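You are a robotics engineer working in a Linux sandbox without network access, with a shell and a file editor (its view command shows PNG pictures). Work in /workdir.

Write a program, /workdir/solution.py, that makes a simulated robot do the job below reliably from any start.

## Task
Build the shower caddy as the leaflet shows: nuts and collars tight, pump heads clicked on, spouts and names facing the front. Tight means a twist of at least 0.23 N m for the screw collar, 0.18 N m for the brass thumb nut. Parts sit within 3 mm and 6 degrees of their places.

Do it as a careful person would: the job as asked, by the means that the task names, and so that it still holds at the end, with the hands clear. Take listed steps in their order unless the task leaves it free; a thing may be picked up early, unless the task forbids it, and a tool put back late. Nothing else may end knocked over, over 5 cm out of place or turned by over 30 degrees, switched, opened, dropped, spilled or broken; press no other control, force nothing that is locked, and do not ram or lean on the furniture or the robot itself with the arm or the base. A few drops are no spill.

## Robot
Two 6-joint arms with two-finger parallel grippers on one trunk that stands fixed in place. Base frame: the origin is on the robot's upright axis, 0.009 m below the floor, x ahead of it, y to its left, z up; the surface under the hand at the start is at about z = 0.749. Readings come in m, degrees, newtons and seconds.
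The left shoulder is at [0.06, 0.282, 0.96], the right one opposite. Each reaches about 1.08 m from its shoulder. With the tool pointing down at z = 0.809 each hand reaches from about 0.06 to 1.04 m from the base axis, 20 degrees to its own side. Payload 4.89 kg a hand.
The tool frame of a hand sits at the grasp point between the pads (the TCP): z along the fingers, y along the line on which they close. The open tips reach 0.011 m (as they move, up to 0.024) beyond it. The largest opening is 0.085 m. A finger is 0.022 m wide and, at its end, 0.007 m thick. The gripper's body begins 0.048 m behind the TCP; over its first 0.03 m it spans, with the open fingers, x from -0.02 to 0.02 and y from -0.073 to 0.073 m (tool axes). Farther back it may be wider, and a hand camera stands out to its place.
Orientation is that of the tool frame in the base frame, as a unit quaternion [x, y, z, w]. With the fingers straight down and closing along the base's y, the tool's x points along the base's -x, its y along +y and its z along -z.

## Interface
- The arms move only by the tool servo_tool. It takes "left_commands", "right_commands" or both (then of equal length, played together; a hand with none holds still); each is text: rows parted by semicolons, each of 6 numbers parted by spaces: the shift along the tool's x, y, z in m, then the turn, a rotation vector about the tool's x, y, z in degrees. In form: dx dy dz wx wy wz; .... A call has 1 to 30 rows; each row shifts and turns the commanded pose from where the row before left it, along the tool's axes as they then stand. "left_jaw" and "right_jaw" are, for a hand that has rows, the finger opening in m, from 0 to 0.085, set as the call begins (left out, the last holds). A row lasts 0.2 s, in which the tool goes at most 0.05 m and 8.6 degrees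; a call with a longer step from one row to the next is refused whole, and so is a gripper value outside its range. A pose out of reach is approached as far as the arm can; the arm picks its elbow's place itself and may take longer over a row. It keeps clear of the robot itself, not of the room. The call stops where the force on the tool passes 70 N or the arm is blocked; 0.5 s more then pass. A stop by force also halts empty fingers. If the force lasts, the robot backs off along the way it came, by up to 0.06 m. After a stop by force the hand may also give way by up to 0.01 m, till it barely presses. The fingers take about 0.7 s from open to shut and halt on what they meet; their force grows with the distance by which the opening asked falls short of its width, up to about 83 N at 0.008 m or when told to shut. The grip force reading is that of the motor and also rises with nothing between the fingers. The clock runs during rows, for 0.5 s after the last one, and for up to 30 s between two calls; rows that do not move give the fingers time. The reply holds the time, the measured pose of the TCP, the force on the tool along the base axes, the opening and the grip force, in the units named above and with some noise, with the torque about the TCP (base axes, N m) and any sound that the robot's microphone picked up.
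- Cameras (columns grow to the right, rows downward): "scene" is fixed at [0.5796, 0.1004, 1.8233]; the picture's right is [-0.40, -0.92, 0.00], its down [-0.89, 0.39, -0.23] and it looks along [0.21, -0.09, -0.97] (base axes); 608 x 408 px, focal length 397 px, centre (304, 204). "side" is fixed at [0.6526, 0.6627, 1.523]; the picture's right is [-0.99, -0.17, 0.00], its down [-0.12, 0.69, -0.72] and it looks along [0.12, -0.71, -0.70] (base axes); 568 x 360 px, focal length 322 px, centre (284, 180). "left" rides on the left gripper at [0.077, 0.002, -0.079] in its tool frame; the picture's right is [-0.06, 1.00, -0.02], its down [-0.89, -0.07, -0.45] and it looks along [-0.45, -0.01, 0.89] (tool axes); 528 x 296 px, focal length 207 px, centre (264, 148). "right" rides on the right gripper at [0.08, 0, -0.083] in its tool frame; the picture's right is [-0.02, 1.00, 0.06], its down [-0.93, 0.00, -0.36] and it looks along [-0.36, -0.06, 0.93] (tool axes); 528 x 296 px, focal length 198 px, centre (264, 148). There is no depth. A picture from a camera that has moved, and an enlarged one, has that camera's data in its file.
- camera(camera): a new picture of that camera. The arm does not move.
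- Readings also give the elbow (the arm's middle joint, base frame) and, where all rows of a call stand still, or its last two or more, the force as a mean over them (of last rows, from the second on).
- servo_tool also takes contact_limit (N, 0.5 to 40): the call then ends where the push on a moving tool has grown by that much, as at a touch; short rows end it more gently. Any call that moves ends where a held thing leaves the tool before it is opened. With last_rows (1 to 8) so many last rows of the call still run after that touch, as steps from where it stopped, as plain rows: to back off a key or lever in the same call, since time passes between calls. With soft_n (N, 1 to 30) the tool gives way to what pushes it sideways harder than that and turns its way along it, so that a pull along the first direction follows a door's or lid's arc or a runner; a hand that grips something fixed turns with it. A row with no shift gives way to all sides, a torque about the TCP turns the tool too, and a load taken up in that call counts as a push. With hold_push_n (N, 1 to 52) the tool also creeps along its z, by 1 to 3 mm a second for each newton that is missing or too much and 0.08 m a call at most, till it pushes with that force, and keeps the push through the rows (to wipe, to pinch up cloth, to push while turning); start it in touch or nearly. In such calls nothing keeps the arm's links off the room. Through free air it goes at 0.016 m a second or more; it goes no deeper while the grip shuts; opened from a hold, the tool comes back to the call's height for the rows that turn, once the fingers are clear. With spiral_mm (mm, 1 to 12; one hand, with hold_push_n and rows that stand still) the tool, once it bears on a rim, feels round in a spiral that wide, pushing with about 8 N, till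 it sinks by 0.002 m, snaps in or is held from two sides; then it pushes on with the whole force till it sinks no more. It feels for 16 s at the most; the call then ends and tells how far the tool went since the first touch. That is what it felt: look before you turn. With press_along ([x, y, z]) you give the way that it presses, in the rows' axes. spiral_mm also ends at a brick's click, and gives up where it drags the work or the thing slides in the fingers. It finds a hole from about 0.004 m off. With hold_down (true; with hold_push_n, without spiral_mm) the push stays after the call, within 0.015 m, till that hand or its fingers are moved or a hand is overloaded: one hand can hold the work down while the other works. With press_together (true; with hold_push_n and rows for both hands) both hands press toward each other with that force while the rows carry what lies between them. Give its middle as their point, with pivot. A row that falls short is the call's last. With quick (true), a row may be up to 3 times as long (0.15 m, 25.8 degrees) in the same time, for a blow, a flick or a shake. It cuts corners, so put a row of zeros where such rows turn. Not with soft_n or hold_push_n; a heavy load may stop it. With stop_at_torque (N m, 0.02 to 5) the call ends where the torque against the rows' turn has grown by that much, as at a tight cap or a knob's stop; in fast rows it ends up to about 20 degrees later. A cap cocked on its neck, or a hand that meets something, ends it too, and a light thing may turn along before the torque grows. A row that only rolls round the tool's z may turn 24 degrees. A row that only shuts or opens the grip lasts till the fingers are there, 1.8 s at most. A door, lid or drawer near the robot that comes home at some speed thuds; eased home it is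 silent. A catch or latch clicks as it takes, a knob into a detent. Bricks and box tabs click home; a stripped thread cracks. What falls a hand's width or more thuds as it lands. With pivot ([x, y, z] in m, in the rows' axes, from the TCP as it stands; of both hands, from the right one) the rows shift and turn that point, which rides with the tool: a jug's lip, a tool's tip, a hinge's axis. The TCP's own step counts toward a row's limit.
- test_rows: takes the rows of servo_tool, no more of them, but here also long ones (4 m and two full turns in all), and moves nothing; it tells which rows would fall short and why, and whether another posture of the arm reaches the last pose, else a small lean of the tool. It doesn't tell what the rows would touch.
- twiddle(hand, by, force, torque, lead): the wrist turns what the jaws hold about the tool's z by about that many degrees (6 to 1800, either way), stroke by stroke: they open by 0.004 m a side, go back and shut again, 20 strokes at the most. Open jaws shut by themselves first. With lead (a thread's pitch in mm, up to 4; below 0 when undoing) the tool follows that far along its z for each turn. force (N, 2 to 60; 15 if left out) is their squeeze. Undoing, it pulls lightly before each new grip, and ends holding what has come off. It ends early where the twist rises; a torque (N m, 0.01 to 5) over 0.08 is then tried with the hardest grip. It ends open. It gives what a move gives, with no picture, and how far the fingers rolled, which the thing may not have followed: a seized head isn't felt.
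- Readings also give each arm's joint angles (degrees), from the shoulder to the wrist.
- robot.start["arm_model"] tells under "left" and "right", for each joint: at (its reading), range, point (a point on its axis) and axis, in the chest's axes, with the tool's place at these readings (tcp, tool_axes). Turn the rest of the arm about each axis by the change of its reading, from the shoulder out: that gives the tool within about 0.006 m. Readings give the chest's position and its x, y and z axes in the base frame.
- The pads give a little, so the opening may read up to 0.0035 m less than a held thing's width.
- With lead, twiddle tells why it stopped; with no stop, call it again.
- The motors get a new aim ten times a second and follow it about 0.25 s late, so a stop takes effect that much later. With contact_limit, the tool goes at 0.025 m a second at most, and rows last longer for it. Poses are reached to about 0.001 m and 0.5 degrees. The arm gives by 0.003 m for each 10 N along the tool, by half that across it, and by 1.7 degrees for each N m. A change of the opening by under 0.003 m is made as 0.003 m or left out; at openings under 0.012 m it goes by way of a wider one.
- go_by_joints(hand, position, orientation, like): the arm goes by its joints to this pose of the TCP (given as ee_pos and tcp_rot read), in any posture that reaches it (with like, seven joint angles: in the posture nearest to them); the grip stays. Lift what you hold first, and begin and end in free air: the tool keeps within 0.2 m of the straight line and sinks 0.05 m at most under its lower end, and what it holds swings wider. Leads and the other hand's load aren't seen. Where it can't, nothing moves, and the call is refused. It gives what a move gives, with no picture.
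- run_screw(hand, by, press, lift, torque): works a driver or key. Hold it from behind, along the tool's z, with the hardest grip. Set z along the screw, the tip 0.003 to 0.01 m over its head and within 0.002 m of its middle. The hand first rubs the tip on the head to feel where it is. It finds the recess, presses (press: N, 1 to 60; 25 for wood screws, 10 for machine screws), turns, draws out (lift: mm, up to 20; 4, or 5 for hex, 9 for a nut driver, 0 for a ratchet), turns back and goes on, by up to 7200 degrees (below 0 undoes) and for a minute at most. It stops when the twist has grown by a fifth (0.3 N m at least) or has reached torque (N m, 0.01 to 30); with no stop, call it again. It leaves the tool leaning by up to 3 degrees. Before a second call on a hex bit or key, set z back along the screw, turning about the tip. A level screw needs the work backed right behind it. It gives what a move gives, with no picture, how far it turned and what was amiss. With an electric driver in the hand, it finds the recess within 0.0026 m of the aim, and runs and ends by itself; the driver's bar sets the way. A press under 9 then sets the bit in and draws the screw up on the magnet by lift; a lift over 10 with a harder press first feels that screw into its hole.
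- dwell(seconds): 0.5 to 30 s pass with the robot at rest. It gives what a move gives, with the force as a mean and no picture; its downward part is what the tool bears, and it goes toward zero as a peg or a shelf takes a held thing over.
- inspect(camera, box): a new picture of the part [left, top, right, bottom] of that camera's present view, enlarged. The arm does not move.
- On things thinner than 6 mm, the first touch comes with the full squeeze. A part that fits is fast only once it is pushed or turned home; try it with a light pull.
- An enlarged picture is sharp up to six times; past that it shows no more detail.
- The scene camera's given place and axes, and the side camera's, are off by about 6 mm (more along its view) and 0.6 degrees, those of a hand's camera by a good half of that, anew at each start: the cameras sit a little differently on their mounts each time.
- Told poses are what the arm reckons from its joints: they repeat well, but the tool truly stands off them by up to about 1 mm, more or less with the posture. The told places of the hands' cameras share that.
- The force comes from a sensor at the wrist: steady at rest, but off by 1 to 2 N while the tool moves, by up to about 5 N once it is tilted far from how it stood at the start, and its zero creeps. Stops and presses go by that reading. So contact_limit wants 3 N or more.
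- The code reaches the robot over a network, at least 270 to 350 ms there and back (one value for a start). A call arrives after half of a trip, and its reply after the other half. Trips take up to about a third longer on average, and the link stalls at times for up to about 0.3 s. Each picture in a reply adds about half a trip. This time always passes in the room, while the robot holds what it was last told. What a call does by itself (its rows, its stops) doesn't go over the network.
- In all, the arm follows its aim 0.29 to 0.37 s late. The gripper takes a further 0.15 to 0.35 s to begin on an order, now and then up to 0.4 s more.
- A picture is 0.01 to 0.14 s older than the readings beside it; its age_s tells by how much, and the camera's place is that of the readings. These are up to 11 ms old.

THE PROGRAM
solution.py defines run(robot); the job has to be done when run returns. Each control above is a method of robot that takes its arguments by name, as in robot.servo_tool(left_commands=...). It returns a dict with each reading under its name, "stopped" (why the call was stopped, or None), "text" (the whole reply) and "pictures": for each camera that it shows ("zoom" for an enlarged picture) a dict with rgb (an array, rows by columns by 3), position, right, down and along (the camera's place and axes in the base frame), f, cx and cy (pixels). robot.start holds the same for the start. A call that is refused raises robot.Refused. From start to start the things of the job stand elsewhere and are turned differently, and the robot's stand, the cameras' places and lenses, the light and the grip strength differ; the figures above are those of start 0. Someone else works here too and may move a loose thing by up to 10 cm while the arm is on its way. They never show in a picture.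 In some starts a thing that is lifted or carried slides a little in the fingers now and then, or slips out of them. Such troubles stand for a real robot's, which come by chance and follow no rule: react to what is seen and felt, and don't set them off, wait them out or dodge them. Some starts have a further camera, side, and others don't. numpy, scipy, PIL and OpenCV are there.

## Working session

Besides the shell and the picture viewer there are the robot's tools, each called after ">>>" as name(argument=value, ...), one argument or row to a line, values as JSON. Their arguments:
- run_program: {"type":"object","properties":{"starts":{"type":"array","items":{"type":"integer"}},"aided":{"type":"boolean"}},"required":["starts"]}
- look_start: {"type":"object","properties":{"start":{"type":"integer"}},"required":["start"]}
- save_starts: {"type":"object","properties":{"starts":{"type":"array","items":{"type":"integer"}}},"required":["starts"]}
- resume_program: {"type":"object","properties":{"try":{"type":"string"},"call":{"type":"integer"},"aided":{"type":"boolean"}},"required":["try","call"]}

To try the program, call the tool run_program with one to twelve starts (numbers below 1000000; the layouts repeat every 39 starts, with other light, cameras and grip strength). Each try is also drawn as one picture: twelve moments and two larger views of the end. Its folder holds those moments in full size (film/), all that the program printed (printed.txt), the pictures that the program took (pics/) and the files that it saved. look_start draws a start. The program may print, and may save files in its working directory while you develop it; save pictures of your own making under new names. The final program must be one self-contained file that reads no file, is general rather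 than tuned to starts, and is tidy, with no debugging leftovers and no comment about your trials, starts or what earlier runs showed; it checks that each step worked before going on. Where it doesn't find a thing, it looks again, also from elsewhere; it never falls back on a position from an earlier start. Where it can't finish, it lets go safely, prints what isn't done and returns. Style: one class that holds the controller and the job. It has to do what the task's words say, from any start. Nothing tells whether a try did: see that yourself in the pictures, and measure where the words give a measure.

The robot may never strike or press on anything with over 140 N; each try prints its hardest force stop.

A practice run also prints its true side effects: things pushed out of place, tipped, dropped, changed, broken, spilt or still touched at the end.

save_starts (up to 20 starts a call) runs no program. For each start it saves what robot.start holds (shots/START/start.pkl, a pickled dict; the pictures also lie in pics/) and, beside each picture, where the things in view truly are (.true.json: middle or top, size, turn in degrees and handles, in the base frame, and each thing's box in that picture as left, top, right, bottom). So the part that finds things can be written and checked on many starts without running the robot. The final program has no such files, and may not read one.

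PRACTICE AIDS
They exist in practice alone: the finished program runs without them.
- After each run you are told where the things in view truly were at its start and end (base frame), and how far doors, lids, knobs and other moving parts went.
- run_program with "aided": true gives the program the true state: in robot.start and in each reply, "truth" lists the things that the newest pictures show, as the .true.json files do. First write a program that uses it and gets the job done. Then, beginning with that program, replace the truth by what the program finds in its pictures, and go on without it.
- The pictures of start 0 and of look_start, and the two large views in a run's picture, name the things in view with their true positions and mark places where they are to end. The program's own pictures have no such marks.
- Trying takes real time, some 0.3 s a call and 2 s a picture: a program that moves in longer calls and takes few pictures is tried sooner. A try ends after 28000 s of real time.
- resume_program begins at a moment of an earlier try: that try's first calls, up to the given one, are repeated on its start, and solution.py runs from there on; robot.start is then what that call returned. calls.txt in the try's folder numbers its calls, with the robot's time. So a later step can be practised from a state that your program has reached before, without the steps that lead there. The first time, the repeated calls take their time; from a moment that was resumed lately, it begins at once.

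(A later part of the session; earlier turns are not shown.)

View /workdir/view/a.png

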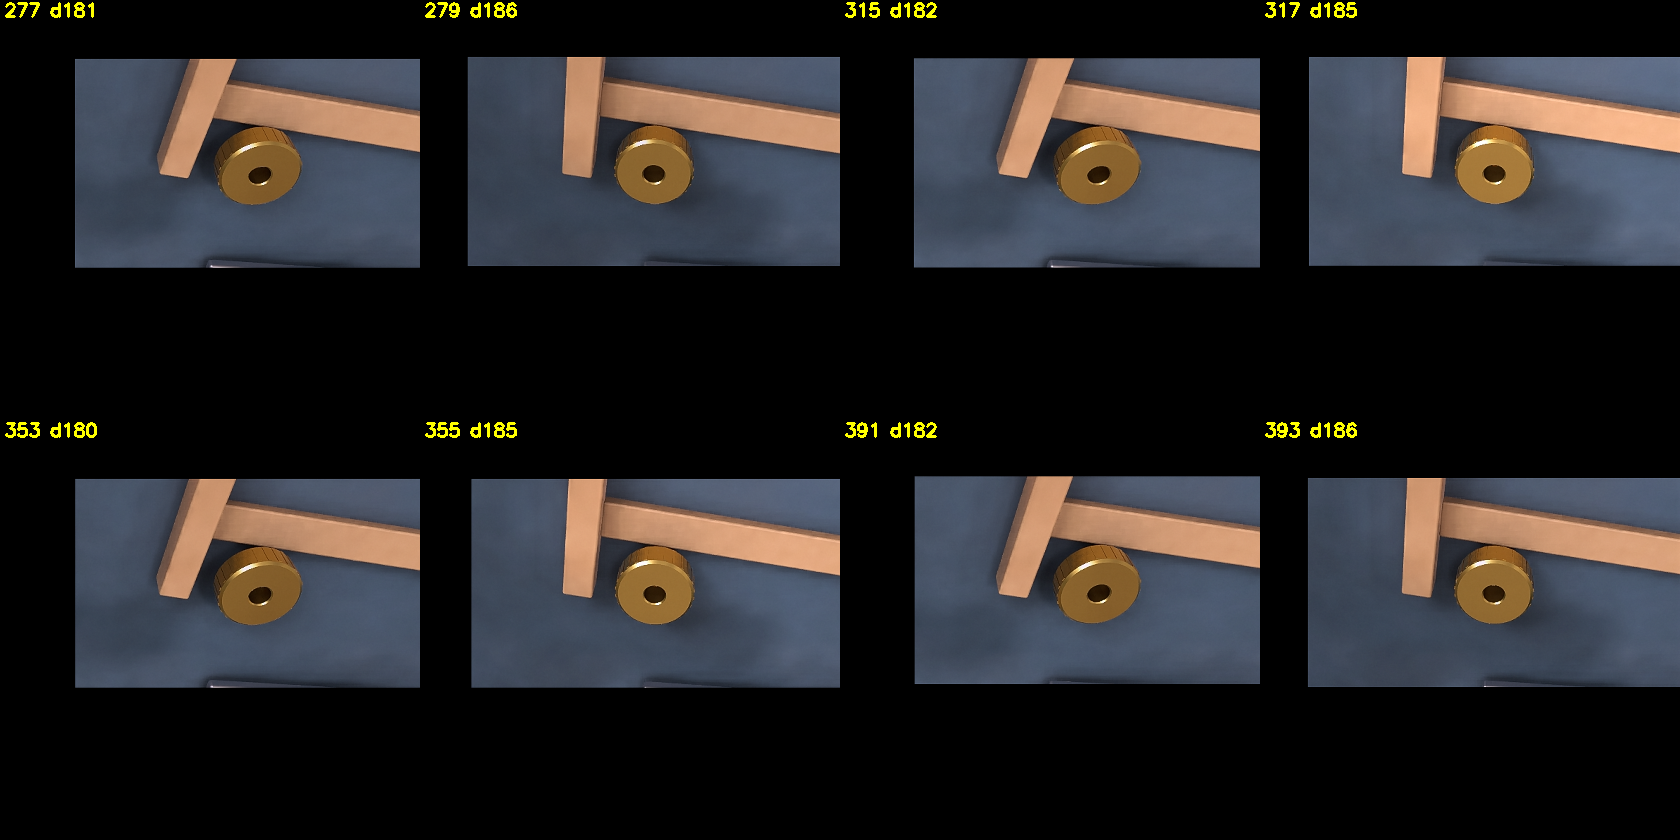

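View /workdir/view/b.png

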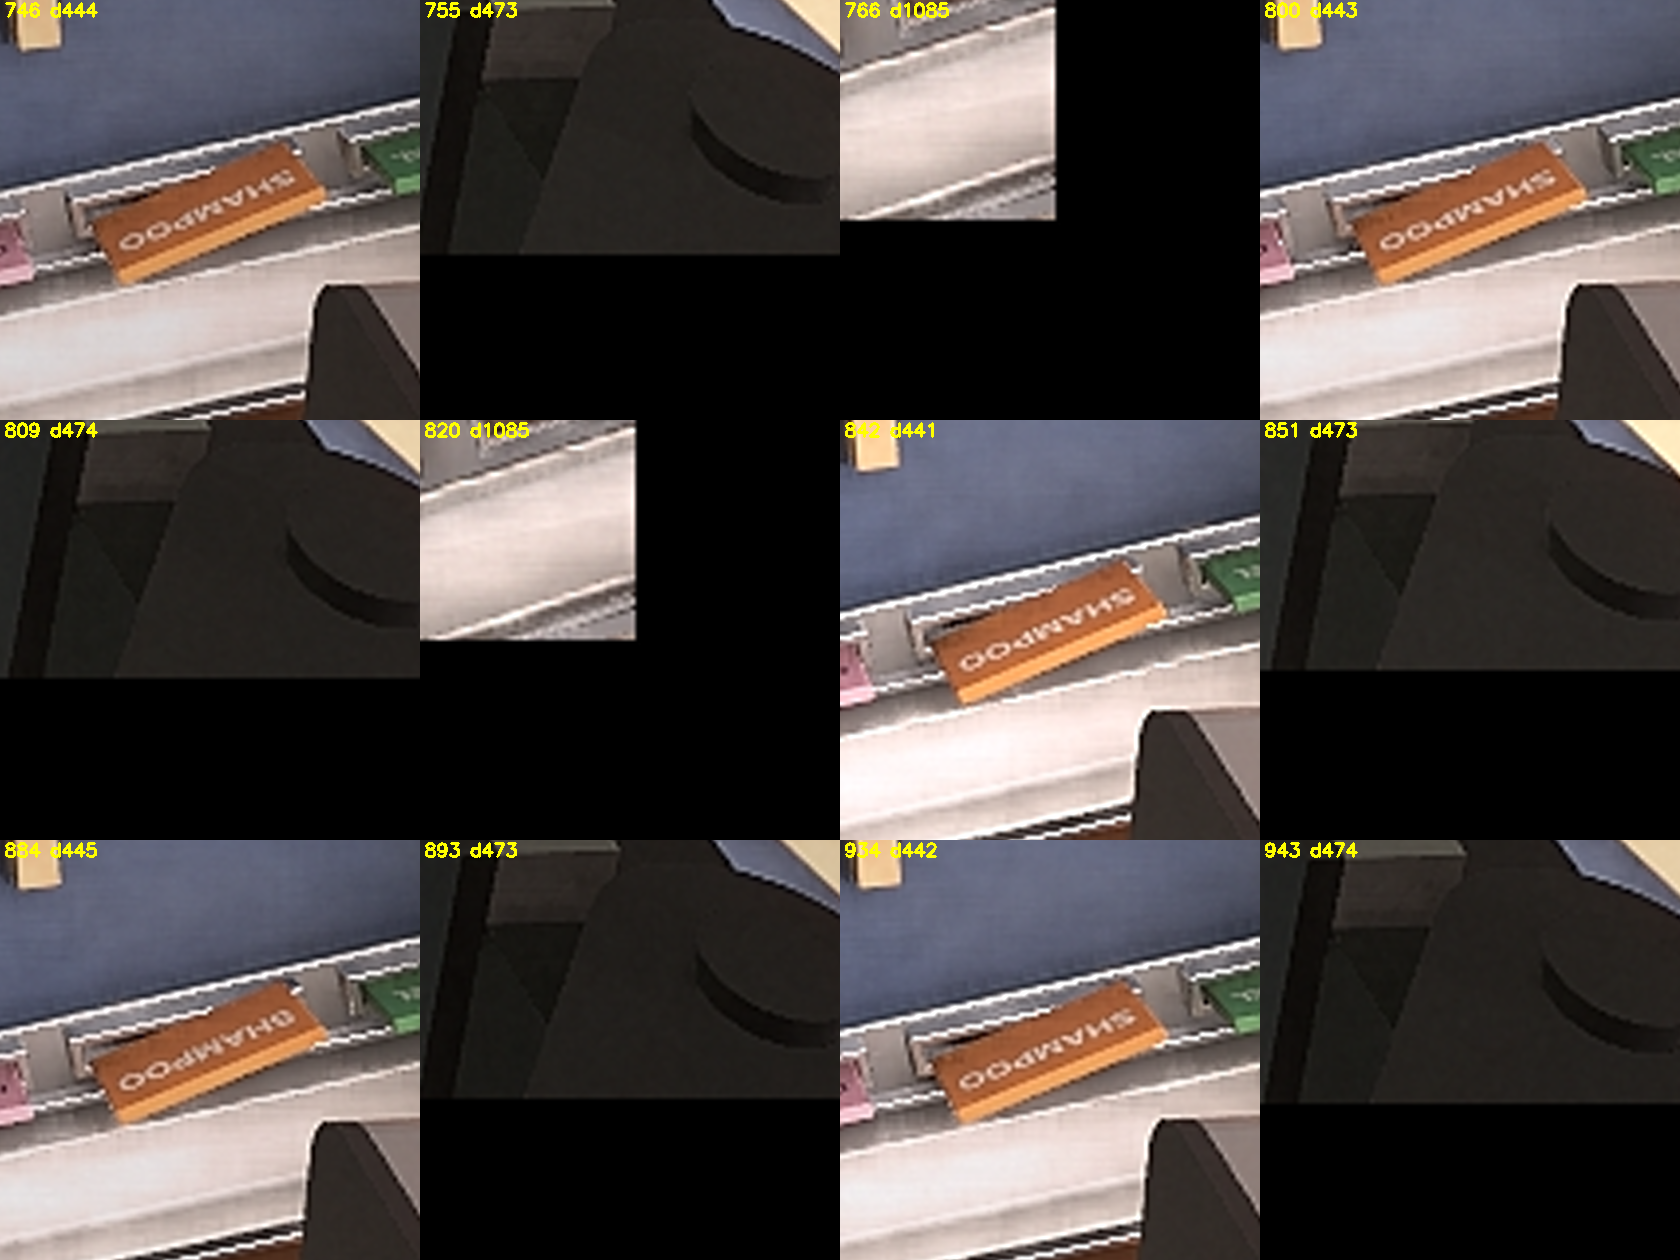

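```bash
cd /workdir; cat src/e_look.py
```

```text
# ---------------------------------------------------------------- the job

class CaddyBuilder:
    """Finds the kit, brings the base within reach and puts the parts on in the leaflet's order."""

    APPROACH, RELEASE = 14, 8
    TRIES = 6
    COLOURS = ("green", "orange", "pink")
    MOVABLE = ("tray", "bottle", "nut", "collar", "head")
    LONG = ("tray", "plate")
    PARK = ((420, 600, 1100), 0, 0)
    LOOKOUTS = (((660, 170, 1080), 0, -8), ((780, 480, 1050), -50, -5), ((520, 520, 1100), -15, 0))

    def __init__(self, robot):
        self.robot = robot
        self.reading, self.tools, self.snapped = None, {}, False
        self.note(robot.start)
        self.lens = {camera: robot.start["pictures"][camera] for camera in ("scene", *HANDS)}
        self.mount = {hand: inverse(self.tool(hand)) @ camera_pose(self.lens[hand]) for hand in HANDS}
        self.fix = {camera: np.eye(4) for camera in self.lens}
        self.cast, self.wood = {}, None
        self.scale = 1.0
        self.table = 740.0
        self.floor = np.full(MAP_SIZE, self.table, np.float32)
        self.things = []
        self.base = None
        self.held = None
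        self.lost = []
        self.strength = 7.0
        self.grasps = {}
        self.steps = leaflet(self.COLOURS)

    # ------------------------------------------------------------ readings and pictures

    def note(self, reply):
        self.reading = reply
        self.snapped |= any("heard" in line and "snap" in line for line in reply["text"].splitlines())
        for hand in HANDS:
            turn = np.degrees(Rotation.from_quat(reply[f"{hand}_tcp_rot"]).as_rotvec())
            self.tools[hand] = frame(1000 * np.array(reply[f"{hand}_ee_pos"]), turn)

    def tool(self, hand):
        return self.tools[hand]

    def gap(self, hand):
        return 1000 * self.reading[f"{hand}_finger_gap"]

    def force(self, hand):
        return np.array(self.reading[f"{hand}_contact_force"])

    def twist(self, hand, axis):
        """The torque on a hand about an upright axis."""
        lever = (self.tool(hand)[:3, 3] - axis) / 1000
        return self.reading[f"{hand}_wrist_torque"][2] + np.cross(lever, self.force(hand))[2]

    def enlarge(self, camera, box):
        return self.robot.inspect(camera=camera, box=[int(edge) for edge in box])["pictures"]["zoom"]

    def develop(self, camera, picture):
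        """Makes a view with the camera's true place, the fingers before it and the camera's colour cast taken out."""
        view = new_view(camera, picture)
        view.pose = view.told @ self.fix[camera]
        if camera in HANDS:
            view.tool = view.told @ inverse(self.mount[camera])
            view.blockers = [(finger_shape(self.gap(camera)), view.tool)]
        if camera not in self.cast:
            pixels = project(view, np.mgrid[680:1050:8, -450:450:8, :1].reshape(3, -1).T + self.table * Z)
            tones = sample(view.tone, pixels[within(view, pixels)])
            blue = np.median(tones[tones[:, 0] < np.percentile(tones[:, 0], 30) + 0.08], axis=0)
            grey = commonest(tones[tones[:, 2] > blue[2], :2], blue[:2] + (0.39, 0))
            self.cast[camera] = Record(grey=np.float32((*grey, blue[2])), blue=blue[:2] - grey)
            if camera == "scene":
                self.wood = commonest(tones[:, :2] - grey, (0.54, 0.08))
        view.tone, view.blue, view.wood = view.tone - self.cast[camera].grey, self.cast[camera].blue, self.wood
        table = length(view.tone[::3, ::3, :2] - view.blue) < 0.06
        if table.mean() > 0.03:
            view.tone[..., 2] -= np.median(view.tone[::3, ::3, 2][table])
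        return view

    def overview(self, camera):
        """All that a camera sees, twice enlarged."""
        high, wide = np.array(self.lens[camera]["rgb"].shape[:2]) // 2
        tiles = [[self.enlarge(camera, (x, y, x + wide, y + high)) for x in (0, wide)] for y in (0, high)]
        whole = np.vstack([np.hstack([tile["rgb"] for tile in row]) for row in tiles])
        return camera, dict(tiles[0][0], rgb=whole)

    def close_up(self, hand, points, margin):
        """A hand camera's picture, enlarged as far as it still shows the points with a margin."""
        lens = self.lens[hand]
        local = apply(inverse(self.tool(hand) @ self.mount[hand] @ self.fix[hand]), points)
        depth = np.maximum(local[:, 2:], 40)
        size = np.array(lens["rgb"].shape[1::-1])
        low = np.maximum((lens["f"] * (local[:, :2] - margin) / depth).min(0) + size / 2, 0)
        high = np.minimum((lens["f"] * (local[:, :2] + margin) / depth).max(0) + size / 2, size)
        half = np.floor(size / 2 * np.clip(((high - low) / size).max(), 1 / 6, 1))
        middle = np.clip(np.round((low + high) / 2), half, size - half)
        view = self.develop(hand, self.enlarge(hand, (*(middle - half), *(middle + half))))
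        self.tools[hand] = view.tool
        return view

    def survey(self):
        """Overviews by both hands from the lookouts, after one by the scene camera with the arms clear."""
        pictures = []
        for lookout in self.LOOKOUTS:
            self.station_both(*lookout)
            pictures += [self.overview(hand) for hand in HANDS]
        self.station_both(*self.PARK)
        return [self.develop(*picture) for picture in [self.overview("scene"), *pictures]]

    # ------------------------------------------------------------ finding things

    def new_thing(self, name, colour=None):
        shape = np.array(SHAPES[name], float) * np.r_[[self.scale] * 8, 1]
        corners = np.vstack(hulls(shape))
        middle = (corners.min(0) + corners.max(0)) / 2 * (1, 1, 0.1 if name == "base" else 1)
        return Record(name=name, kind=KINDS[name], colour=colour or KINDS[name].colour, shape=shape,
                      hulls=hulls(shape), corners=corners, middle=middle, pose=None, seat=None, fast=False,
                      checked=False, astray=False, slack=self.APPROACH,
                      radius=length((corners - middle) * (1, 1, 0.3)).max())

    def resting(self, thing, astray=False):
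        """The ways in which a thing may rest on the table, with its middle over the origin."""
        poses = [frame((self.table + level * self.scale) * Z) for level in thing.kind.stands[:1 + astray]]
        for turn in thing.kind.lies if astray else ():
            lowest = apply(frame(turn=turn), thing.corners)[:, 2].min()
            poses.append(frame((self.table - lowest) * Z, turn))
        return [moved(pose, -apply(pose, thing.middle) * (1, 1, 0)) for pose in poses]

    def others(self, *but):
        return [thing for thing in self.things if not any(thing is other for other in but)]

    def explained(self, view, colour):
        """The pixels of the fingers and of the known things that show in a colour."""
        alike = ("brass", "orange") if colour == "brass" else (colour,)
        known = [outline for thing in self.things if thing.colour in alike
                 for outline in silhouette(view, thing, thing.pose)]
        known += [project(view, apply(place, hull)) for shape, place in view.blockers for hull in hulls(shape)]
        return fill(np.zeros(view.size[::-1], np.uint8), known, 1)

    def unexplained(self, view, colour):
        """A view without the edges, and the patches of a colour, that known things or the leaflet account for."""
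        known = np.zeros_like(view.grain)
        for thing in self.things:
            found = seen_edges(view, thing.shape, thing.pose, self.screens(thing, thing.pose, 30), 2)
            pixels, normals = edge_pixels(view, found, thing.pose)
            np.add.at(known, tuple(np.round(pixels).astype(int).T[::-1]), doubled(normals))
        known = cv2.GaussianBlur(known, (0, 0), 1.5)
        alike = np.minimum(30 * length(known), 1) * np.clip(7 * (unit(view.grain) * unit(known)).sum(-1) - 5.5, 0, 1)
        square = np.float32(view.centre + [(0, 0), (99, 0), (99, 99), (0, 99)])
        ground = np.float32(ground_plan(np.array([sight(view, pixel, self.table * Z) for pixel in square])))
        top = cv2.warpPerspective(np.uint8(self.table_top()), cv2.getPerspectiveTransform(ground, square), view.size)
        rest = shade(view, colour) & top & (1 - self.explained(view, colour))
        view = heeding(view, (1 - alike) * (0.4 + 0.6 * top if colour == "light" else 1))
        view.masks = {**view.masks, colour: rest} if colour == "light" else view.masks
        return view

    def table_top(self):
        return abs(self.floor - self.table - 24) < 25

    def blobs(self, view, thing):
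        """The middle pixel and the half extent of each patch of the thing's colour that nothing known explains."""
        explained = cv2.dilate(self.explained(view, thing.colour), np.ones((7, 7)))
        mask = cv2.morphologyEx(shade(view, thing.colour) & (1 - explained), cv2.MORPH_OPEN, np.ones((3, 3)))
        _, _, stats, middles = cv2.connectedComponentsWithStats(mask)
        top, least = self.table_top(), max(0.15 * np.prod(np.sort(np.ptp(thing.corners, axis=0))[:2]), 40)
        for (_, _, wide, high, area), pixel in zip(stats[1:], middles[1:]):
            point = sight(view, pixel, (self.table + thing.middle[2]) * Z)
            size = pixel_size(view, point)
            if 500 < point[0] < 1170 and top[cells(point)] and least < area * size ** 2 < 40 * thing.radius ** 2 + 9000:
                yield pixel, max(max(wide, high) * size, thing.astray * np.ptp(thing.corners, axis=0).max()) / 2

    def match(self, view, thing, rest, pixel, reach):
        """The best score and pose of a thing that rests so near a pixel, whichever way it is turned."""
        middle = sight(view, pixel, apply(rest, thing.middle))
        sides = thing.kind.sides * (2 if thing.name == "name" else 1) if rest[2, 2] > 0.9 else 1
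        poses = frame(middle * (1, 1, 0)) @ about(Z, np.arange(0, 360 / sides, 10 if sides > 2 else 6)) @ rest
        return sweep(view, thing, poses, np.clip(reach, 15, 200))

    def settle(self, views, thing, pose, reach=6, swing=4, depth=0.25, others=()):
        """Searches one or two views near a pose, then fits the thing to all views. Returns support and pose."""
        turns = [0] if thing.kind.sides == ROUND and abs(pose[2, 2]) > 0.9 else np.linspace(-swing, swing, 3 + swing)
        poses = moved(pose, turn=np.outer(turns, Z), pivot=apply(pose, thing.middle))
        starts = [sweep(view, thing, poses, reach, others=[*view.blockers, *others])[1] for view in views[:2]]
        tilt = 3 if thing.astray or thing.name == "pump" and not thing.seat else 0.1
        return max((refine(views, thing, start, (3, 3, depth, tilt, tilt, 3), others=others)
                    for start in starts + [pose] * (len(views) > 1)), key=lambda fit: fit[0])

    def lift(self, view, views, thing, pose):
        """Slides a pose along a view's line of sight, and tips it, until all views show the thing best."""
        middle = apply(pose, thing.middle)
        ray = view.pose[:3, 3] - middle
        hinge = unit(np.cross(ray, pose[:3, np.ptp(thing.corners, axis=0).argmax()]))
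        tips, heights = np.mgrid[-27:28:3, -3:138 * self.scale:1.5].reshape(2, -1)
        heights += self.table - apply(pose, thing.corners)[:, 2].min()
        guesses = moved(pose, np.outer(heights, ray / ray[2]), np.outer(tips, hinge), middle)
        borne = self.borne(thing, guesses)
        scores = sum(support(each, seen_edges(each, thing.shape, pose, each.blockers, 6), guesses[borne])
                     for each in views if borne.any()) / len(views) - abs(tips[borne]) / 600
        return guesses[borne][scores.argmax()] if borne.any() else pose

    def rolled(self, views, thing, pose):
        """Rated poses of a long thing near a pose, rolled about its length as when one side rests on something."""
        level = frame(apply(pose, thing.middle)) @ about(Z, heading(pose) + np.arange(-9, 10, 1.5))
        for roll in range(-45, 46, 10) if thing.name in self.LONG else ():
            poses = level @ about(X, roll) @ frame(-thing.middle)
            _, guess = sweep(views[0], thing, poses, 45, others=views[0].blockers)
            _, guess = refine(views[:1], thing, guess, (3, 3, 0.3, 1, 3, 3), guess[:3, :3])
            guess = self.lift(views[0], views, thing, guess)
            clear, guess = refine(views, thing, guess, (3, 3, 3, 6, 6, 4), others=self.screens(thing, guess))
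            if self.borne(thing, guess) and guess[2, 2] > 0.6:
                yield Record(clear=clear - 0.03, name=thing.name, pose=guess)

    def borne(self, thing, poses):
        """Whether a thing in each of these poses has something under it and is not sunk in the table."""
        points = apply(poses, np.vstack([thing.corners, thing.corners * (0.5, 0.5, 1)]))
        chart = widened(relief(np.minimum(self.floor, self.table + 12), self.things), 10)
        return (headroom(chart, points) < 10) & (points[..., 2].min(-1) > self.table - 5)

    def sightings(self, view, views, things, hints):
        """Rated poses for those patches in a view, or places near the hints, that look most like one of the things."""
        hints = [(project(view, point), reach) for point, reach in hints]
        guesses = [(*self.match(view, thing, rest, pixel, reach), thing) for thing in things
                   for pixel, reach in [*hints, *self.blobs(view, thing)] for rest in self.resting(thing, thing.astray)]
        guesses += [(0.9, lost.pose, thing) for thing in things for lost in self.lost if lost.name == thing.name]
        for score, pose, thing in sorted(guesses, key=lambda guess: -guess[0])[:7 * len(things)]:
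            _, pose = self.settle([view], thing, pose)
            sigmas = (3, 3, 0.3, 0.1, 0.1, 3)
            if thing.astray:
                sigmas = (3, 3, 3, 6, 6, 4)
                _, pose = refine(views, thing, self.lift(view, views, thing, pose), sigmas)
            clear, pose = refine(views, thing, pose, sigmas, others=self.screens(thing, pose))
            if self.exposed(view, thing, pose, 0.25) and (not thing.astray or self.borne(thing, pose)):
                yield Record(rating=clear + 0.3 * score, clear=clear, name=thing.name, pose=pose)

    def plausible(self, views, thing, pose, share=0.3):
        """Whether the place is vacant and has the thing's colour."""
        coloured = any(coverage(view, thing, pose, self.screens(thing, pose)) > share for view in views)
        return coloured and not self.taken(thing, pose)

    def spot(self, views, wanted):
        """Looks for the wanted things, all of one colour, and adds those that it finds to the known ones."""
        astray, fits, examined = wanted[0].astray, [], []
        searched = [self.unexplained(view, wanted[0].colour) for view in views] if astray else views
        hints = [(lost.spot, 100) for lost in self.lost] + [(self.base.pose[:3, 3], 170)] if astray else []
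        for view in searched:
            fits += self.sightings(view, searched, list({thing.name: thing for thing in wanted}.values()), hints)
< truncated lines 249-363 >
... points, margin))
        return views

    def peer_at(self, thing, pose, height, turns=(0, -60, 60)):
        """Close-ups of where a thing would be in this pose, from where least of it is hidden."""
        middle, choices = apply(pose, thing.middle), []
        for hand in HANDS:
            clearance = self.clearance(hand, 85, 12)
            for turn, (tilt, rise) in itertools.product(turns, ((10, 0), (35, 0), (25, 90))):
                aim = frame(middle, turn * Z) @ about(Y, 10 - tilt) @ frame((height + rise + thing.radius) * Z)
                home = reachable(hand, aim @ about(Y, -10) @ DOWN)
                home = reachable(hand, moved(home, max(20 - clearance(home), 0) * Z))
                effort = length((home - aim)[:3, 3]) + rise + tilt + abs(turn) / 2 - np.sign(middle[1]) * HANDS[hand]
                if clearance(home) > 10 and abs(posture(hand, home).spin) < FULL_SPIN - 10:
                    choices.append((self.outlook(hand, home, 85, thing, pose) / (150 + effort), hand, home))
        if not choices:
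            raise RuntimeError(f"no hand can look at the {thing.name}")
        _, hand, home = max(choices, key=lambda choice: choice[0])
        poses = self.vantages(hand, home, 85, thing, pose)
        self.travel(hand, poses[0], 85)
        return self.look_from(hand, poses, apply(pose, thing.corners), 22)

    def locate(self, hand, thing, reach):
        """Measures a thing from where the hand is and from beside that. Returns the first picture."""
        poses = self.vantages(hand, self.tool(hand), self.gap(hand), thing, thing.pose)[::-1]
        views = self.look_from(hand, poses, self.visible(thing), reach + 3)[::-1]
        self.fit(views, thing, reach)
        return views[0]

    def visible(self, thing):
        """The corners of a thing, less those that are sunk in a bottle or a rack."""
        low = 95 * self.scale if thing.name == "pump" and thing.pose[2, 2] > 0.9 else 0
        return apply(thing.pose, thing.corners[thing.corners[:, 2] >= low])

    def lettered(self, view, thing):
        """A name plate's pose, turned so that the lettering is on its front and, if that is in view, upright."""
        facing = np.sign(apply(inverse(thing.pose), view.pose[:3, 3])[1])
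        face = np.mgrid[-21:21:0.25, :1, 10.5:22:0.5].T[:, 0] + 2 * facing * Y
        tones = np.log(sample(view.light, project(view, apply(thing.pose, self.scale * face))).sum(-1) + 0.003)
        strokes = abs(ndimage.gaussian_filter(tones, (2, 1)) - ndimage.gaussian_filter(tones, (2, 10))).mean(1)
        in_view = strokes.max() > 0.06
        pose = thing.pose @ about(Z, 180 * (in_view == (facing > 0)))
        if in_view and face[strokes.argmax(), 0, 2] < 13.5:
            return moved(pose, turn=180 * pose[:3, 1], pivot=apply(pose, thing.middle))
        return pose

    def read_name(self, thing):
        """Looks at a name plate's face and turns its pose so that the lettering is on its front."""
        along = thing.pose[:2, 0] * np.sign(thing.pose[1, 0])
        views = self.peer_at(thing, thing.pose, 45, [np.degrees(np.arctan2(-along[0], along[1]))])
        self.fit(views, thing, 14)
        thing.pose, thing.checked = self.lettered(views[0], thing), True

    def map_floor(self, views):
        """Maps the table top, with the stands on it as low humps and the leaflet as a high one."""
        ground = np.dstack([np.dstack(np.indices(MAP_SIZE)) * CELL + MAP_CORNER, np.full(MAP_SIZE, self.table)])
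        bare = np.zeros(MAP_SIZE, np.uint8)
        for view in views:
            pixels = project(view, ground)
            bare |= sample(shade(view, "table"), pixels, cv2.INTER_NEAREST) & within(view, pixels)
        patches, _ = ndimage.label(narrowed(bare, 6))
        top = cv2.findNonZero((patches == 1 + np.bincount(patches.ravel())[1:].argmax()).astype(np.uint8))
        top = widened(fill(np.zeros(MAP_SIZE, np.uint8), [top[:, 0]], 1), 3)
        on_table = [thing for thing in self.things
                    if thing.name not in ("plate", "name") or apply(thing.pose, thing.middle)[2] < self.table + 9]
        loose = fill(0 * bare, [ground_plan(apply(thing.pose, thing.corners)) for thing in on_table], 1)
        unexplained = top & (1 - bare) & (1 - widened(loose, 8))
        self.floor = np.where(top, self.table, self.table - 50).astype(np.float32)
        self.floor[widened(narrowed(unexplained, 3), 3) > 0] = self.table + 11 * self.scale
        self.floor[widened(narrowed(unexplained, 48), 68) & unexplained > 0] = self.table + 300

    def taken(self, thing, pose):
        """Whether a known thing, its through holes included, already fills the place."""
        core = apply(pose, thing.middle + 0.7 * (thing.corners - thing.middle))
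        solids = [(other.shape[(other.shape[:, 8] > 0) | (other.shape[:, 4] > 0)], inverse(other.pose))
                  for other in self.others(thing) if other.name not in ("rack", "base")]
        return any(np.mean(distance(shape, apply(back, core)) < 1 - thing.astray) > 0.15 for shape, back in solids)

    def missing(self):
        """New things for all of the kit that is not known, in groups that may be mistaken for each other."""
        groups = [[(name, None, 1)] for name in ("base", "plate", "tray", "rack")]
        groups += [[(name, colour, 1)] for name in ("bottle", "name") for colour in self.COLOURS]
        groups += [[("pump", None, 3)], [("head", None, 3), ("collar", None, 3)], [("nut", None, 2)]]
        groups = [[self.new_thing(name, colour) for name, colour, count in group
                   for _ in range(count - len(self.known(name, colour)))] for group in groups]
        return [group for group in groups if group]

    def known(self, name, colour=None):
        return [thing for thing in self.things if thing.name == name and colour in (None, thing.colour)]

    def aim_at_fingers(self, hand, views):
        """Corrects a hand camera's place so that it sees the pads where they are."""
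        pads = pad_edges(self.gap(hand))
        grain = cv2.GaussianBlur(sum(view.grain for view in views), (0, 0), 1.5)
        shifts = np.mgrid[-10:10.1:1, -10:10.1:0.8, -12:12.1:1].reshape(3, -1).T
        pixels = project(views[0], pads[::3, :3] - shifts[:, None], self.mount[hand])
        normals = edge_pixels(views[0], pads[::3], np.eye(4), self.mount[hand])[1]
        rough = moved(self.mount[hand], shifts[(sample(grain, pixels) * doubled(normals)).sum((1, 2)).argmax()])
        x = adjust([(view, pads) for view in views], lambda x: [(np.eye(4), moved(rough, x[:3], x[3:]))] * len(views),
                   (3, 3, 3, 0.3, 0.3, 0.3), (3, 2, 1.5, 1, 0.7))
        self.fix[hand] = inverse(self.mount[hand]) @ moved(rough, x[:3], x[3:])
        for view in views:
            view.pose = view.told @ self.fix[hand]

    def find_base(self, views):
        """The base's pose, with the kit's size set so that it stands on the table at the height assumed."""
        for view in views:
            guesses = []
            for self.scale in (0.94, 1.0, 1.06):
                base = self.new_thing("base")
                for pixel, reach in self.blobs(view, base):
                    score, pose = self.match(view, base, self.resting(base)[0], pixel, reach)
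                    guesses += [(score, self.scale, base, pose @ about(Z, turn)) for turn in (0, 180)]
            fits = [(*self.settle([view], base, pose, 12, depth=20), scale)
                    for _, scale, base, pose in sorted(guesses, key=lambda guess: -guess[0])[:6]]
            clear, pose, self.scale = max(fits, key=lambda fit: fit[0], default=(0, None, 1.0))
            if clear > 0.4:
                ray = (pose - view.pose)[:3, 3]
                growth = (self.table - pose[2, 3]) / ray[2]
                self.scale *= 1 + growth
                return moved(pose, growth * ray)
        raise RuntimeError("the base is not to be seen")

    def gauge(self, views):
        """Finds the base and, from where the hands' sight lines to it meet, the kit's size and the table's height."""
        rough, base = self.find_base(views), self.new_thing("base")
        scene, *sights = (Record(view=view, eye=view.pose[:3, 3], pose=self.settle([view], base, rough, 35, 2, 20)[1],
                                 edges=seen_edges(view, base.shape, rough, view.blockers)) for view in views)
        meetings = []
        for two in itertools.permutations(sights, 2):
            system = np.vstack([np.c_[np.eye(3), each.eye - each.pose[:3, 3]] for each in two])
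            *where, stretch = np.linalg.lstsq(system, np.concatenate([each.eye for each in two]), rcond=None)[0]
            pose = frame(where, heading(two[0].pose) * Z)
            shown = sum(len(each.edges) * support(each.view, each.edges, pose @ np.diag([stretch] * 3 + [1]))
                        for each in sights)
            meetings.append((shown * (abs(stretch - 1) < 0.08), pose, stretch))
        _, pose, stretch = max(meetings, key=lambda meeting: meeting[0])
        self.scale, self.table = self.scale * stretch, pose[2, 3]
        self.base = self.new_thing("base")
        self.base.pose, self.things = pose, [self.base]
        scene.view.pose = moved(scene.view.pose, pose[:3, 3] - scene.eye - (scene.pose[:3, 3] - scene.eye) * stretch)
        self.fix["scene"] = inverse(scene.view.told) @ scene.view.pose

    def calibrate(self, views, things):
        """Fits the cameras' places, the kit's size and the table's height to the pads and to these things."""
        cameras = list(self.fix)
        screens = [self.screens(thing, thing.pose) for thing in things]
        items = [(view, i, seen_edges(view, thing.shape, thing.pose, view.blockers + screens[i], 6))
                 for view in views for i, thing in enumerate(things)]
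        items = [item for item in items if len(item[2]) >= 12]
        items += [(view, None, pad_edges(self.gap(view.camera))) for view in views if view.camera in HANDS]

        def unpack(x):
            fixes = {camera: self.fix[camera] @ frame(part[:3], part[3:])
                     for camera, part in zip(cameras, x[2:20].reshape(3, 6))}
            return fixes, [moved(thing.pose, (dx, dy, x[1]), turn * Z)
                           for thing, (dx, dy, turn) in zip(things, x[20:].reshape(-1, 3))]

        def place(x):
            fixes, poses = unpack(x)
            grow = np.diag([1 + x[0]] * 3 + [1])
            return [(view.tool if i is None else poses[i] @ grow, view.told @ fixes[view.camera])
                    for view, i, _ in items]

        sigmas = [0.02, 5] + [10] * 3 + [0.6] * 3 + ([2] * 3 + [0.3] * 3) * 2 + [3, 3, 1] * len(things)
        x = adjust([(view, found) for view, _, found in items], place, sigmas, (3, 2, 1.5, 1, 1))
        self.fix, poses = unpack(x)
        self.scale, self.table = self.scale * (1 + x[0]), self.table + x[1]
        for thing in self.things:
            vars(thing).update(vars(self.new_thing(thing.name, thing.colour)), pose=moved(thing.pose, x[1] * Z))
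        for thing, pose in zip(things, poses):
            thing.pose = pose
        for view in views:
            view.pose = view.told @ self.fix[view.camera]

    def first_look(self):
        views = self.survey()
        for hand in HANDS:
            self.aim_at_fingers(hand, [view for view in views if view.camera == hand])
        self.gauge(views)
        self.calibrate(views, self.things)
        for name in ("plate", "tray"):
            self.spot(views, [self.new_thing(name)])
        self.calibrate(views, self.things)
        for group in self.missing():
            if group[0].name in ("rack", "bottle"):
                self.spot(views, group)
        self.map_floor(views)
        for group in self.missing():
            self.spot(views, group)
        self.calibrate(views, [thing for thing in self.things if thing.name in ("base", "plate", "collar", "nut")])
        self.map_floor(views)
        if self.missing():
            self.review()

    def review(self):
        """Looks the table over again, and the seats too as long as the lock plate does not hold the parts in them."""
        views = self.survey()
        self.find_caddy(views, self.base.pose[:3, 3])
        self.recount(views, [thing for thing in self.others(self.base) if not thing.seat])
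        if not self.missing() and self.landmark() is self.base:
            self.recount(views, [thing for thing in self.things
                                 if thing.seat and self.exposed(views[0], thing, thing.pose, 0.5)])
        if not self.missing():
            self.map_floor(views)

    def recount(self, views, things):
        """Forgets the things that are not where they were. Looks for all that is missing, lastly from near."""
        for thing in things:
            screens = self.screens(thing, thing.pose)
            clear, _ = refine(views, thing, thing.pose, (2, 2, 0.3, 0.1, 0.1, 2), others=screens)
            if clear < (0.3 if thing.seat else 0.4):
                self.lose(thing, thing.pose)
        for group in self.missing():
            for thing in group:
                thing.astray = thing.name != "rack"
            self.spot(views, group)
        for lost in self.lost[::-1]:
            for thing in [thing for group in self.missing() for thing in group if thing.name == lost.name][:1]:
                thing.astray = thing.name != "rack"
                found, fit = self.examine(thing, lost.pose, [thing])
                if found:
                    self.adopt(found, fit.pose)

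    def exposed(self, view, thing, pose, share):
        """Whether other things leave more than this share of a thing's edges in view."""
        seen, whole = (len(seen_edges(view, thing.shape, pose, each)) for each in (self.screens(thing, pose), ()))
        return seen > share * whole

    def examine(self, thing, rough, wanted):
        """Looks from near at what may be a stray thing. Returns which of the wanted it is, if any, and how it lies."""
        views, kinds = self.peer_at(thing, rough, 60), {other.name: other for other in wanted}
        searched = [self.unexplained(view, thing.colour) for view in views]
        clear, pose = self.settle(searched, thing, rough, depth=3, others=self.screens(thing, rough))
        fits = [Record(clear=clear + 0.02, name=thing.name, pose=pose), *self.rolled(searched, thing, rough),
                *self.sightings(searched[0], searched, list(kinds.values()), [(apply(rough, thing.middle), 40)])]
        for fit in fits:
            fit.weakest = weakest(views, kinds[fit.name], fit.pose, self.screens(thing, fit.pose))
        for fit in sorted(fits, key=lambda fit: -fit.clear - fit.weakest * (fit.name in self.LONG)):
            share = 0.1 if fit.name == "plate" else 0.4  # The lock plate mirrors the bottles' colours.
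            if fit.clear > 0.45 and fit.weakest > 0.2 and self.plausible(views, kinds[fit.name], fit.pose, share):
                return kinds[fit.name], fit
        return None, None
```

```bash
cd /workdir; sed -n 1,68p src/d_plan.py; sed -n 110,400p src/d_plan.py; sed -n 40,66p src/b_parts.py; sed -n 83,140p src/b_parts.py
```

```text
# ---------------------------------------------------------------- reach and room

CELL, MAP_CORNER, MAP_SIZE = 1.5, np.array([400, -900]), (640, 1200)
FULL_SPAN, FULL_SPIN, FULL_LEAN = 806, 170, 52
STILL, DOWN = np.eye(4), about(Y, 180)
HAND_SKIN = skin(HAND_SHAPE, 16)


def cells(points):
    index = np.clip((points[..., :2] - MAP_CORNER) / CELL + 0.5, 0, np.array(MAP_SIZE) - 1).astype(int)
    return index[..., 0], index[..., 1]


def ground_plan(corners):
    return ((corners[:, :2] - MAP_CORNER) / CELL)[:, ::-1]


def widened(chart, margin):
    size = 2 * round(margin / CELL) + 1
    return cv2.dilate(chart, cv2.getStructuringElement(cv2.MORPH_ELLIPSE, (size, size)))


def narrowed(mask, margin):
    return 1 - widened(1 - mask, margin)


def relief(floor, things):
    """The height map of these things on the floor."""
    chart = floor.copy()
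    for corners in sorted((apply(thing.pose, hull) for thing in things for hull in thing.hulls),
                          key=lambda corners: corners[:, 2].max()):
        fill(chart, [ground_plan(corners)], float(corners[:, 2].max()))
    for tray in (thing for thing in things if thing.name == "tray"):
        inside = apply(tray.pose, hulls(abs(tray.shape))[1])
        fill(chart, [ground_plan(inside)], float(inside[:, 2].min()))
    return np.maximum(chart, floor)


def underside(shape):
    """Points over the bottom and the sides of a shape."""
    x, y, a, b, z = shape[0, :5]
    grid = np.mgrid[-a:a + 0.1:16, -b:b + 0.1:16, :1].reshape(3, -1).T
    return np.vstack([grid + (x, y, z), skin(shape, 16)])


def headroom(chart, points):
    """How far the lowest of each set of points lies above a height map."""
    return (points[..., 2] - chart[cells(points)]).min(-1, initial=999)


def posture(hand, tools):
    """For tool poses: the arm's span, the last joint's angle, the way out from the shoulder, the arm's underside."""
    side = HANDS[hand]
    shoulder = np.array([60, 420 * side, 960])
    wrist = tools[..., :3, 3] - 242 * tools[..., :3, 2] - shoulder
    swing = np.arctan2(wrist[..., 1], wrist[..., 0]) + side * np.arcsin(134 / np.maximum(length(wrist[..., :2]), 134))
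    outward = np.stack([np.cos(swing), np.sin(swing), 0 * swing], -1)
    across = np.cross(Z, outward)
    link = unit(np.cross(tools[..., :3, 2], across))
    forearm = wrist - 100 * link + 134 * side * across
    spin = np.degrees(np.arctan2((link * tools[..., :3, 1]).sum(-1), -(link * tools[..., :3, 0]).sum(-1)))
    underside = [share * forearm - side * aside * across - 52 * Z
                 for share in (1.04, 1, 0.95, 0.89, 0.83, 0.77) for aside in range(-50, 180 if share > 0.9 else 50, 45)]
    return Record(span=length(forearm), spin=spin, outward=outward, underside=shoulder + np.stack(underside, -2))




def such(ways, test):
    """Those picks or places whose grasp passes a test."""
    return {key: (cost, grasp) for key, (cost, grasp) in ways.items() if test(grasp)}


def pair(picks, places):
    """The cheapest plan to take a thing by one of the picks and set it down by one of the places."""
    plans = [Record(cost=cost + places[key][0] + grasp.cost, hand=key[0], pick=grasp, place=places[key][1])
             for key, (cost, grasp) in picks.items() if key in places]
    return min(plans, key=lambda plan: plan.cost, default=None)


def glide(hand, start, goal, shares):
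    """Poses on the way between two poses; the hand turns the way round that its last joint allows."""
    ends = np.array([start, goal])
    headings = heading(ends @ DOWN)
    leans = turn_between(about(Z, headings) @ DOWN, ends)
    arms = posture(hand, ends)
    wanted = np.diff(np.degrees(np.arctan2(arms.outward[:, 1], arms.outward[:, 0])) - arms.spin)[0]
    twist = wanted + wrap(headings[1] - headings[0] - wanted)
    blend = np.c_[1 - shares, shares]
    return frame(blend @ ends[:, :3, 3], blend @ leans) @ about(Z, headings[0] + shares * twist) @ DOWN


def straight(start, goal, step=40.0, turn=7.5):
    """The poses, one for each row, that lead from the start to the goal."""
    shift, rotation = goal[:3, 3] - start[:3, 3], turn_between(start, goal)
    count = int(max(length(shift) / step, length(rotation) / turn)) + 1
    shares = np.arange(1, count + 1)[:, None] / count
    return list(moved(start, shares * shift, shares * rotation))


def eased(start, goal):
    """As straight, but with a short first and last row."""
    shift, rotation = goal[:3, 3] - start[:3, 3], turn_between(start, goal)
    if length(shift) < 12:
        return straight(start, goal)
    share = min(8 / length(shift), 0.3)
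    first, last = (moved(start, part * shift, part * rotation) for part in (share, 1 - share))
    return straight(start, first) + straight(first, last) + straight(last, goal)


def steps_along(poses):
    return list(inverse(np.array(poses[:-1])) @ np.array(poses[1:]))


def station(hand, point, turn, tilt):
    """A tool pose given for the left hand, mirrored for the right one."""
    return frame(np.multiply(point, (1, HANDS[hand], 1)), HANDS[hand] * turn * Z) @ about(Y, -tilt) @ DOWN


def reachable(hand, tools):
    """Tool poses drawn back toward the shoulder as far as they are out of reach."""
    arms = posture(hand, tools)
    return moved(tools, -np.maximum(arms.span - FULL_SPAN - 5, 0)[..., None] * arms.outward)


def route(hand, start, goal, room, via=()):
    """Poses that rise, cross by way of some points and stop over the goal. room(tools): how far each could sink."""
    corners = np.array([start[:3, 3], *via, goal[:3, 3]])
    marks = np.cumsum([0, *length(np.diff(corners[:, :2], axis=0)) + 0.01])
    count = max(len(straight(start, goal)), int(marks[-1] / 40) + 1) + 1
    while length(turn_between(*np.swapaxes([glide(hand, start, goal, np.array([i, i + 1]) / count)
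                                            for i in (0, count // 2, count - 1)], 0, 1))).max() > 7.5:
        count += 2
    shares = np.linspace(0, 1, 6 * count + 1)
    dense = glide(hand, start, goal, shares)
    dense[:, :2, 3] = np.transpose([np.interp(shares * marks[-1], marks, corners[:, i]) for i in (0, 1)])
    for _ in range(3):
        least = dense[:, 2, 3] - room(dense)
        least[[0, -1]] = np.maximum(least[[0, -1]], (start[2, 3], goal[2, 3]))
        least = ndimage.maximum_filter1d(least, 13)
        dense[:, 2, 3] = np.minimum(np.maximum.accumulate(least), np.maximum.accumulate(least[::-1])[::-1])
        if posture(hand, dense).span.max() < FULL_SPAN + 7:
            break
        dense = reachable(hand, dense)
    return dense[::6]
                  cost=cost, flip=flip, roll=roll, tilts=range(-tilt, tilt + 1, 5))


def sideways(point, closing, width, room, roll=0):
    """The same pinch from either side, for a thing that has fallen over."""
    return [grip(point, closing, width, room, 40, flip, roll) for flip in (90, -90)]


def kind(colour, sides, grips=(), force=60, entry=0, seated=5, play=0.55, doubt=(1.5, 1.5, 0), push=4, stands=(0,),
         lies=()):
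    """What is known of a kind of part.

    sides: in how many turns it looks the same; entry: how far above its seat it meets its guide; seated: below what
    height it is in; play: its clearance there; doubt: by how many times the play its aim may be off along x and y and,
    at its ends, by a turn; stands: heights at which it may stand at first; lies: turns into which it may fall.
    """
    return Record(colour=colour, sides=sides, grips=grips, force=force, entry=entry, seated=seated, play=play,
                  doubt=np.array(doubt), push=push, stands=stands, lies=lies)


ROUND = 36
ANY, LEVEL = range(0, 180, 10), (-20, 0, 20)
KINDS = {
    "base": kind("light", 1, [grip((0, -1.45, 9.5), 90, 9, 2.7)]
                 + [grip((x, ROW, 95), range(0, 180, 20), 14, 12) for x in POSTS], force=200, entry=40),
    "caddy": kind("light", 1),
    "plate": kind("light", 2, [grip((x, 0, 3.5), 90, 42, 2.8, (x / 17) ** 4) for x in (0, -35, 35, -70, 70)]
    "name": kind(None, 1, [grip((0, 0, 22), 0, 52, 6), grip((0, 0, 25), 0, 52, 4, 5)]
                 + [grip((x, 0, 22), 90, 4, 7, 25 + abs(x)) for x in (0, -15, 15)]
                 + [hold for z in (5, 14, 23) for hold in sideways((0, 0, z), 0, 52, 1.3)]
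                 + [hold for x in (-15, 0, 15) for hold in sideways((x, 0, 14), 0, 28, 1.3, roll=90)],
                 force=35, entry=8, seated=3.5, play=0.8, doubt=(0.8, 2.2, 0.5), stands=(6, 0), lies=(90 * X, -90 * X)),
    "head": kind("dark", 1, [grip((0, 0, 12), (-11.25, 11.25), 24, 8)]
                 + [grip((0, -15.8, 15.5), 90, 54.8, 3.5 + 4 * (not flip), 20, flip=flip) for flip in (0, 180)]
                 + sideways((0, -15.8, 15.5), 90, 54.8, 4)
                 + [grip((0, y, 9.75), 0, 19.5, 3, 60 + y, flip, roll=90) for y in (0, 7) for flip in (0, 180)],
                 entry=4, seated=2.8, lies=(180 * Y, 21 * X, 90 * Y, -90 * Y)),
    "collar": kind("dark", ROUND, [grip((0, 0, 8), ANY, 31.6, 6.5, flip=flip) for flip in (0, 180)]
                   + sideways((0, 0, 8), LEVEL, 31.6, 8) + sideways((0, 0, 7.8), 0, 15.6, 2, roll=90),
                   entry=38, lies=(180 * X, 90 * X)),
    "nut": kind("brass", ROUND, [grip((0, 0, 10), ANY, 24.8, 8.3), grip((0, 0, 10), ANY, 24.8, 4, flip=180)]
                + sideways((0, 0, 10), LEVEL, 24.8, 8) + sideways((0, 0, 7.5), 0, 15, 2, roll=90),
                entry=12, lies=(180 * X, 90 * X, 46 * X)),
}
APRON = np.array(block(160, 70, 0, 300, y=-60) + block(110, 100, 0, 300, y=-100))  # the hand's room at the names
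POINT = Record(name="point", kind=kind(None, 1, [grip((0, 0, 0), ANY, 0, 0.01)]), shape=np.array(block(1, 1, -1, 0)))


def leaflet(colours):
    """The steps in their order. place: where in the base's frame the part is let go; host: what guides it there;
    sink: how far it is then screwed or pressed down."""
    def step(name, place, host, colour=None, sink=0, pitch=0, torque=0):
        return Record(name=name, colour=colour, place=np.array(place, float), host=host, sink=sink, pitch=pitch,
                      torque=torque)

    return [step("tray", (0, TRAY_ROW, 6), "base"),
            *(step("bottle", (x, ROW, 6), "base", colour) for x, colour in zip(COLUMNS, colours)),
            step("plate", (0, ROW, 106), "base"),
            *(step("nut", (x, ROW, 118), "plate", sink=6, pitch=1, torque=0.18) for x in POSTS),
            *(step("pump", (x, ROW, 25.5), "bottle") for x in COLUMNS),
            *(step("collar", (x, ROW, 127.6), "pump", sink=6, pitch=3, torque=0.23) for x in COLUMNS),
            *(step("head", (x, ROW, 162), "pump", sink=6.5) for x in COLUMNS),
            *(step("name", (x, NAME_ROW, 6), "base", colour) for x, colour in zip(COLUMNS, colours))]
```

```bash
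cd /workdir; sed -n 247,365p src/e_look.py
```

```text
        for view in searched:
            fits += self.sightings(view, searched, list({thing.name: thing for thing in wanted}.values()), hints)
            for fit in sorted(fits, key=lambda fit: -fit.rating):
                thing = next((thing for thing in wanted if thing.name == fit.name), None)
                least = (0.35 - 0.15 * astray) if view is searched[-1] else 0.52
                if not thing or fit.clear < least or not self.plausible(views, thing, fit.pose):
                    continue
                if astray:
                    middle = apply(fit.pose, thing.middle)
                    if len(examined) > 4 or any(length(middle - other) < 12 for other in examined):
                        continue
                    examined.append(middle)
                    thing, fit = self.examine(thing, fit.pose, wanted)
                if thing:
                    self.adopt(thing, fit.pose)
                    wanted = [other for other in wanted if other is not thing]
            if not wanted:
                return

    def adopt(self, thing, pose):
        """Adds a thing to the known ones. A tray that is all but flat on the table stands on it."""
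        if thing.name == "tray" and abs(pose[2, 3] - self.table) < 3 and pose[2, 2] > 0.997:
            pose, thing.astray = frame((*pose[:2, 3], self.table), heading(pose) * Z), False
        thing.pose = pose
        self.things.append(thing)

    def screens(self, thing, pose, near=170):
        """The shapes and poses of what stands near enough to hide the thing."""
        slot = [(np.array(block(60, 18, 0, 8 * self.scale) + hollow(60, 2.6, 1, 8)), pose)]
        around = [(other.shape, other.pose) for other in self.others(thing, self.held and self.held.thing)
                  if length((other.pose - pose)[:2, 3]) < near + other.radius]
        return around + slot * self.racked(thing, pose)

    def racked(self, thing, pose):
        """Whether this is a name plate that stands in its wooden rack."""
        return bool(thing.name == "name" and not thing.seat and pose[2, 2] > 0.9 and 3 < pose[2, 3] - self.table < 9)

    def fit(self, views, thing, reach):
        """Measures a thing that should be within reach of where it is thought to be."""
        depth = 0.25 if len(views) < 2 else 0.6 if thing.name == "tray" and not thing.astray else 2
        freedom = (depth, self.screens(thing, thing.pose))
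        on_stem = thing.name == "head" and thing.seat
        clear, pose = self.settle(views, thing, thing.pose, reach, 16 if on_stem else 4, *freedom)
        if on_stem:
            clear, pose = self.leaning(views, thing, pose)
        if clear < 0.6:
            wider = self.settle(views, thing, thing.pose, 22, 16, *freedom)
            clear, pose = wider if wider[0] > max(clear + 0.12, 0.5) else (clear, pose)
        if thing is self.base or thing is self.landmark():
            # A view that shows little of the caddy fits many poses; the one that is known comes first.
            known = refine(views, thing, thing.pose, (1.5, 1.5, depth, 0.1, 0.1, 0.7), others=freedom[1])
            clear, pose = known if known[0] > clear - 0.05 else (clear, pose)
        shifted = (thing.name in self.LONG and thing is not self.landmark()
                   and weakest(views, thing, pose, self.screens(thing, pose)) < 0.15)
        if clear < 0.35 or shifted:
            if not thing.seat and thing is not self.base:
                self.lose(thing, thing.pose)
            raise RuntimeError(f"the {thing.name} is not where it should be")
        self.correct(thing, pose)
        if len(views) > 1 and thing.kind.stands == (0,) and not thing.seat and not thing.astray:
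            self.level(thing)

    def leaning(self, views, head, guess):
        """Fits a head on its stem, where it may be part way down and lean any way. Returns support and pose."""
        turns, screens = np.mgrid[-5:6:5, -5:6:5, :1].reshape(3, -1).T, self.screens(head, head.pose)
        starts = [start for upright in (self.seat(head.seat), self.fast_pose(head))
                  for start in moved(upright, turn=turns, pivot=apply(upright, 12 * Z))]
        return max((refine(views, head, start, (3, 3, 3, 6, 6, 6), others=screens) for start in (guess, *starts)),
                   key=lambda fit: fit[0])

    def level(self, thing):
        """Brings the table, and what lies loose on it, nearer to the height at which a thing is seen to stand."""
        shift = 0.3 * np.clip(thing.pose[2, 3] - self.table, -3, 3)
        self.table += shift
        self.floor += shift
        for other in self.others(thing, self.base):
            other.pose = moved(other.pose, shift * Z * (not other.seat))

    def lose(self, thing, pose):
        """Forgets a thing, but for where it last was."""
        if thing is self.base:
            thing.pose = frame((*pose[:2, 3], self.table), heading(pose) * Z)
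        else:
            self.things = self.others(thing)
            self.lost = [*self.lost[-2:], Record(name=thing.name, pose=thing.pose, spot=(*pose[:2, 3], self.table))]

    def correct(self, thing, pose):
        """Notes a thing's pose. With the base or the lock plate on it, the whole caddy shifts and turns."""
        if thing is self.base or thing is self.landmark():
            was = thing.pose
            shift, turn = (pose - was)[:3, 3] * (1, 1, 0), wrap(heading(pose) - heading(was)) * Z
            for other in self.things:
                if other.seat or other is self.base:
                    other.pose = moved(other.pose, shift, turn, was[:3, 3])
        thing.pose = pose

    def landmark(self):
        """The part by which the caddy is best seen from above."""
        return next((plate for plate in self.known("plate") if plate.seat), self.base)

    def find_caddy(self, views, pivot):
        """Measures the caddy, which may have been shifted or have turned about the pivot."""
        landmark, fits = self.landmark(), []
        for swing, reach in ((0, 4), (50, 14), (30, 110)):
            poses = moved(landmark.pose, turn=np.outer(np.arange(-swing, swing + 1, 2), Z), pivot=pivot)
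            fits.append(self.settle(views, landmark, sweep(views[0], landmark, poses, reach)[1], 8, 2))
        clear, pose = max(fits, key=lambda fit: fit[0])
        if clear < 0.3:
            raise RuntimeError("the caddy is not to be seen")
        self.correct(landmark, pose)

    def look_from(self, hand, poses, points, margin):
        """Close-ups of the points from each pose, the last one first. The hand stands at the first pose."""
        views = [self.close_up(hand, points, margin)]
        for pose in poses[1:]:
            self.steer(hand, pose)
            views.insert(0, self.close_up(hand, points, margin))
        return views
```

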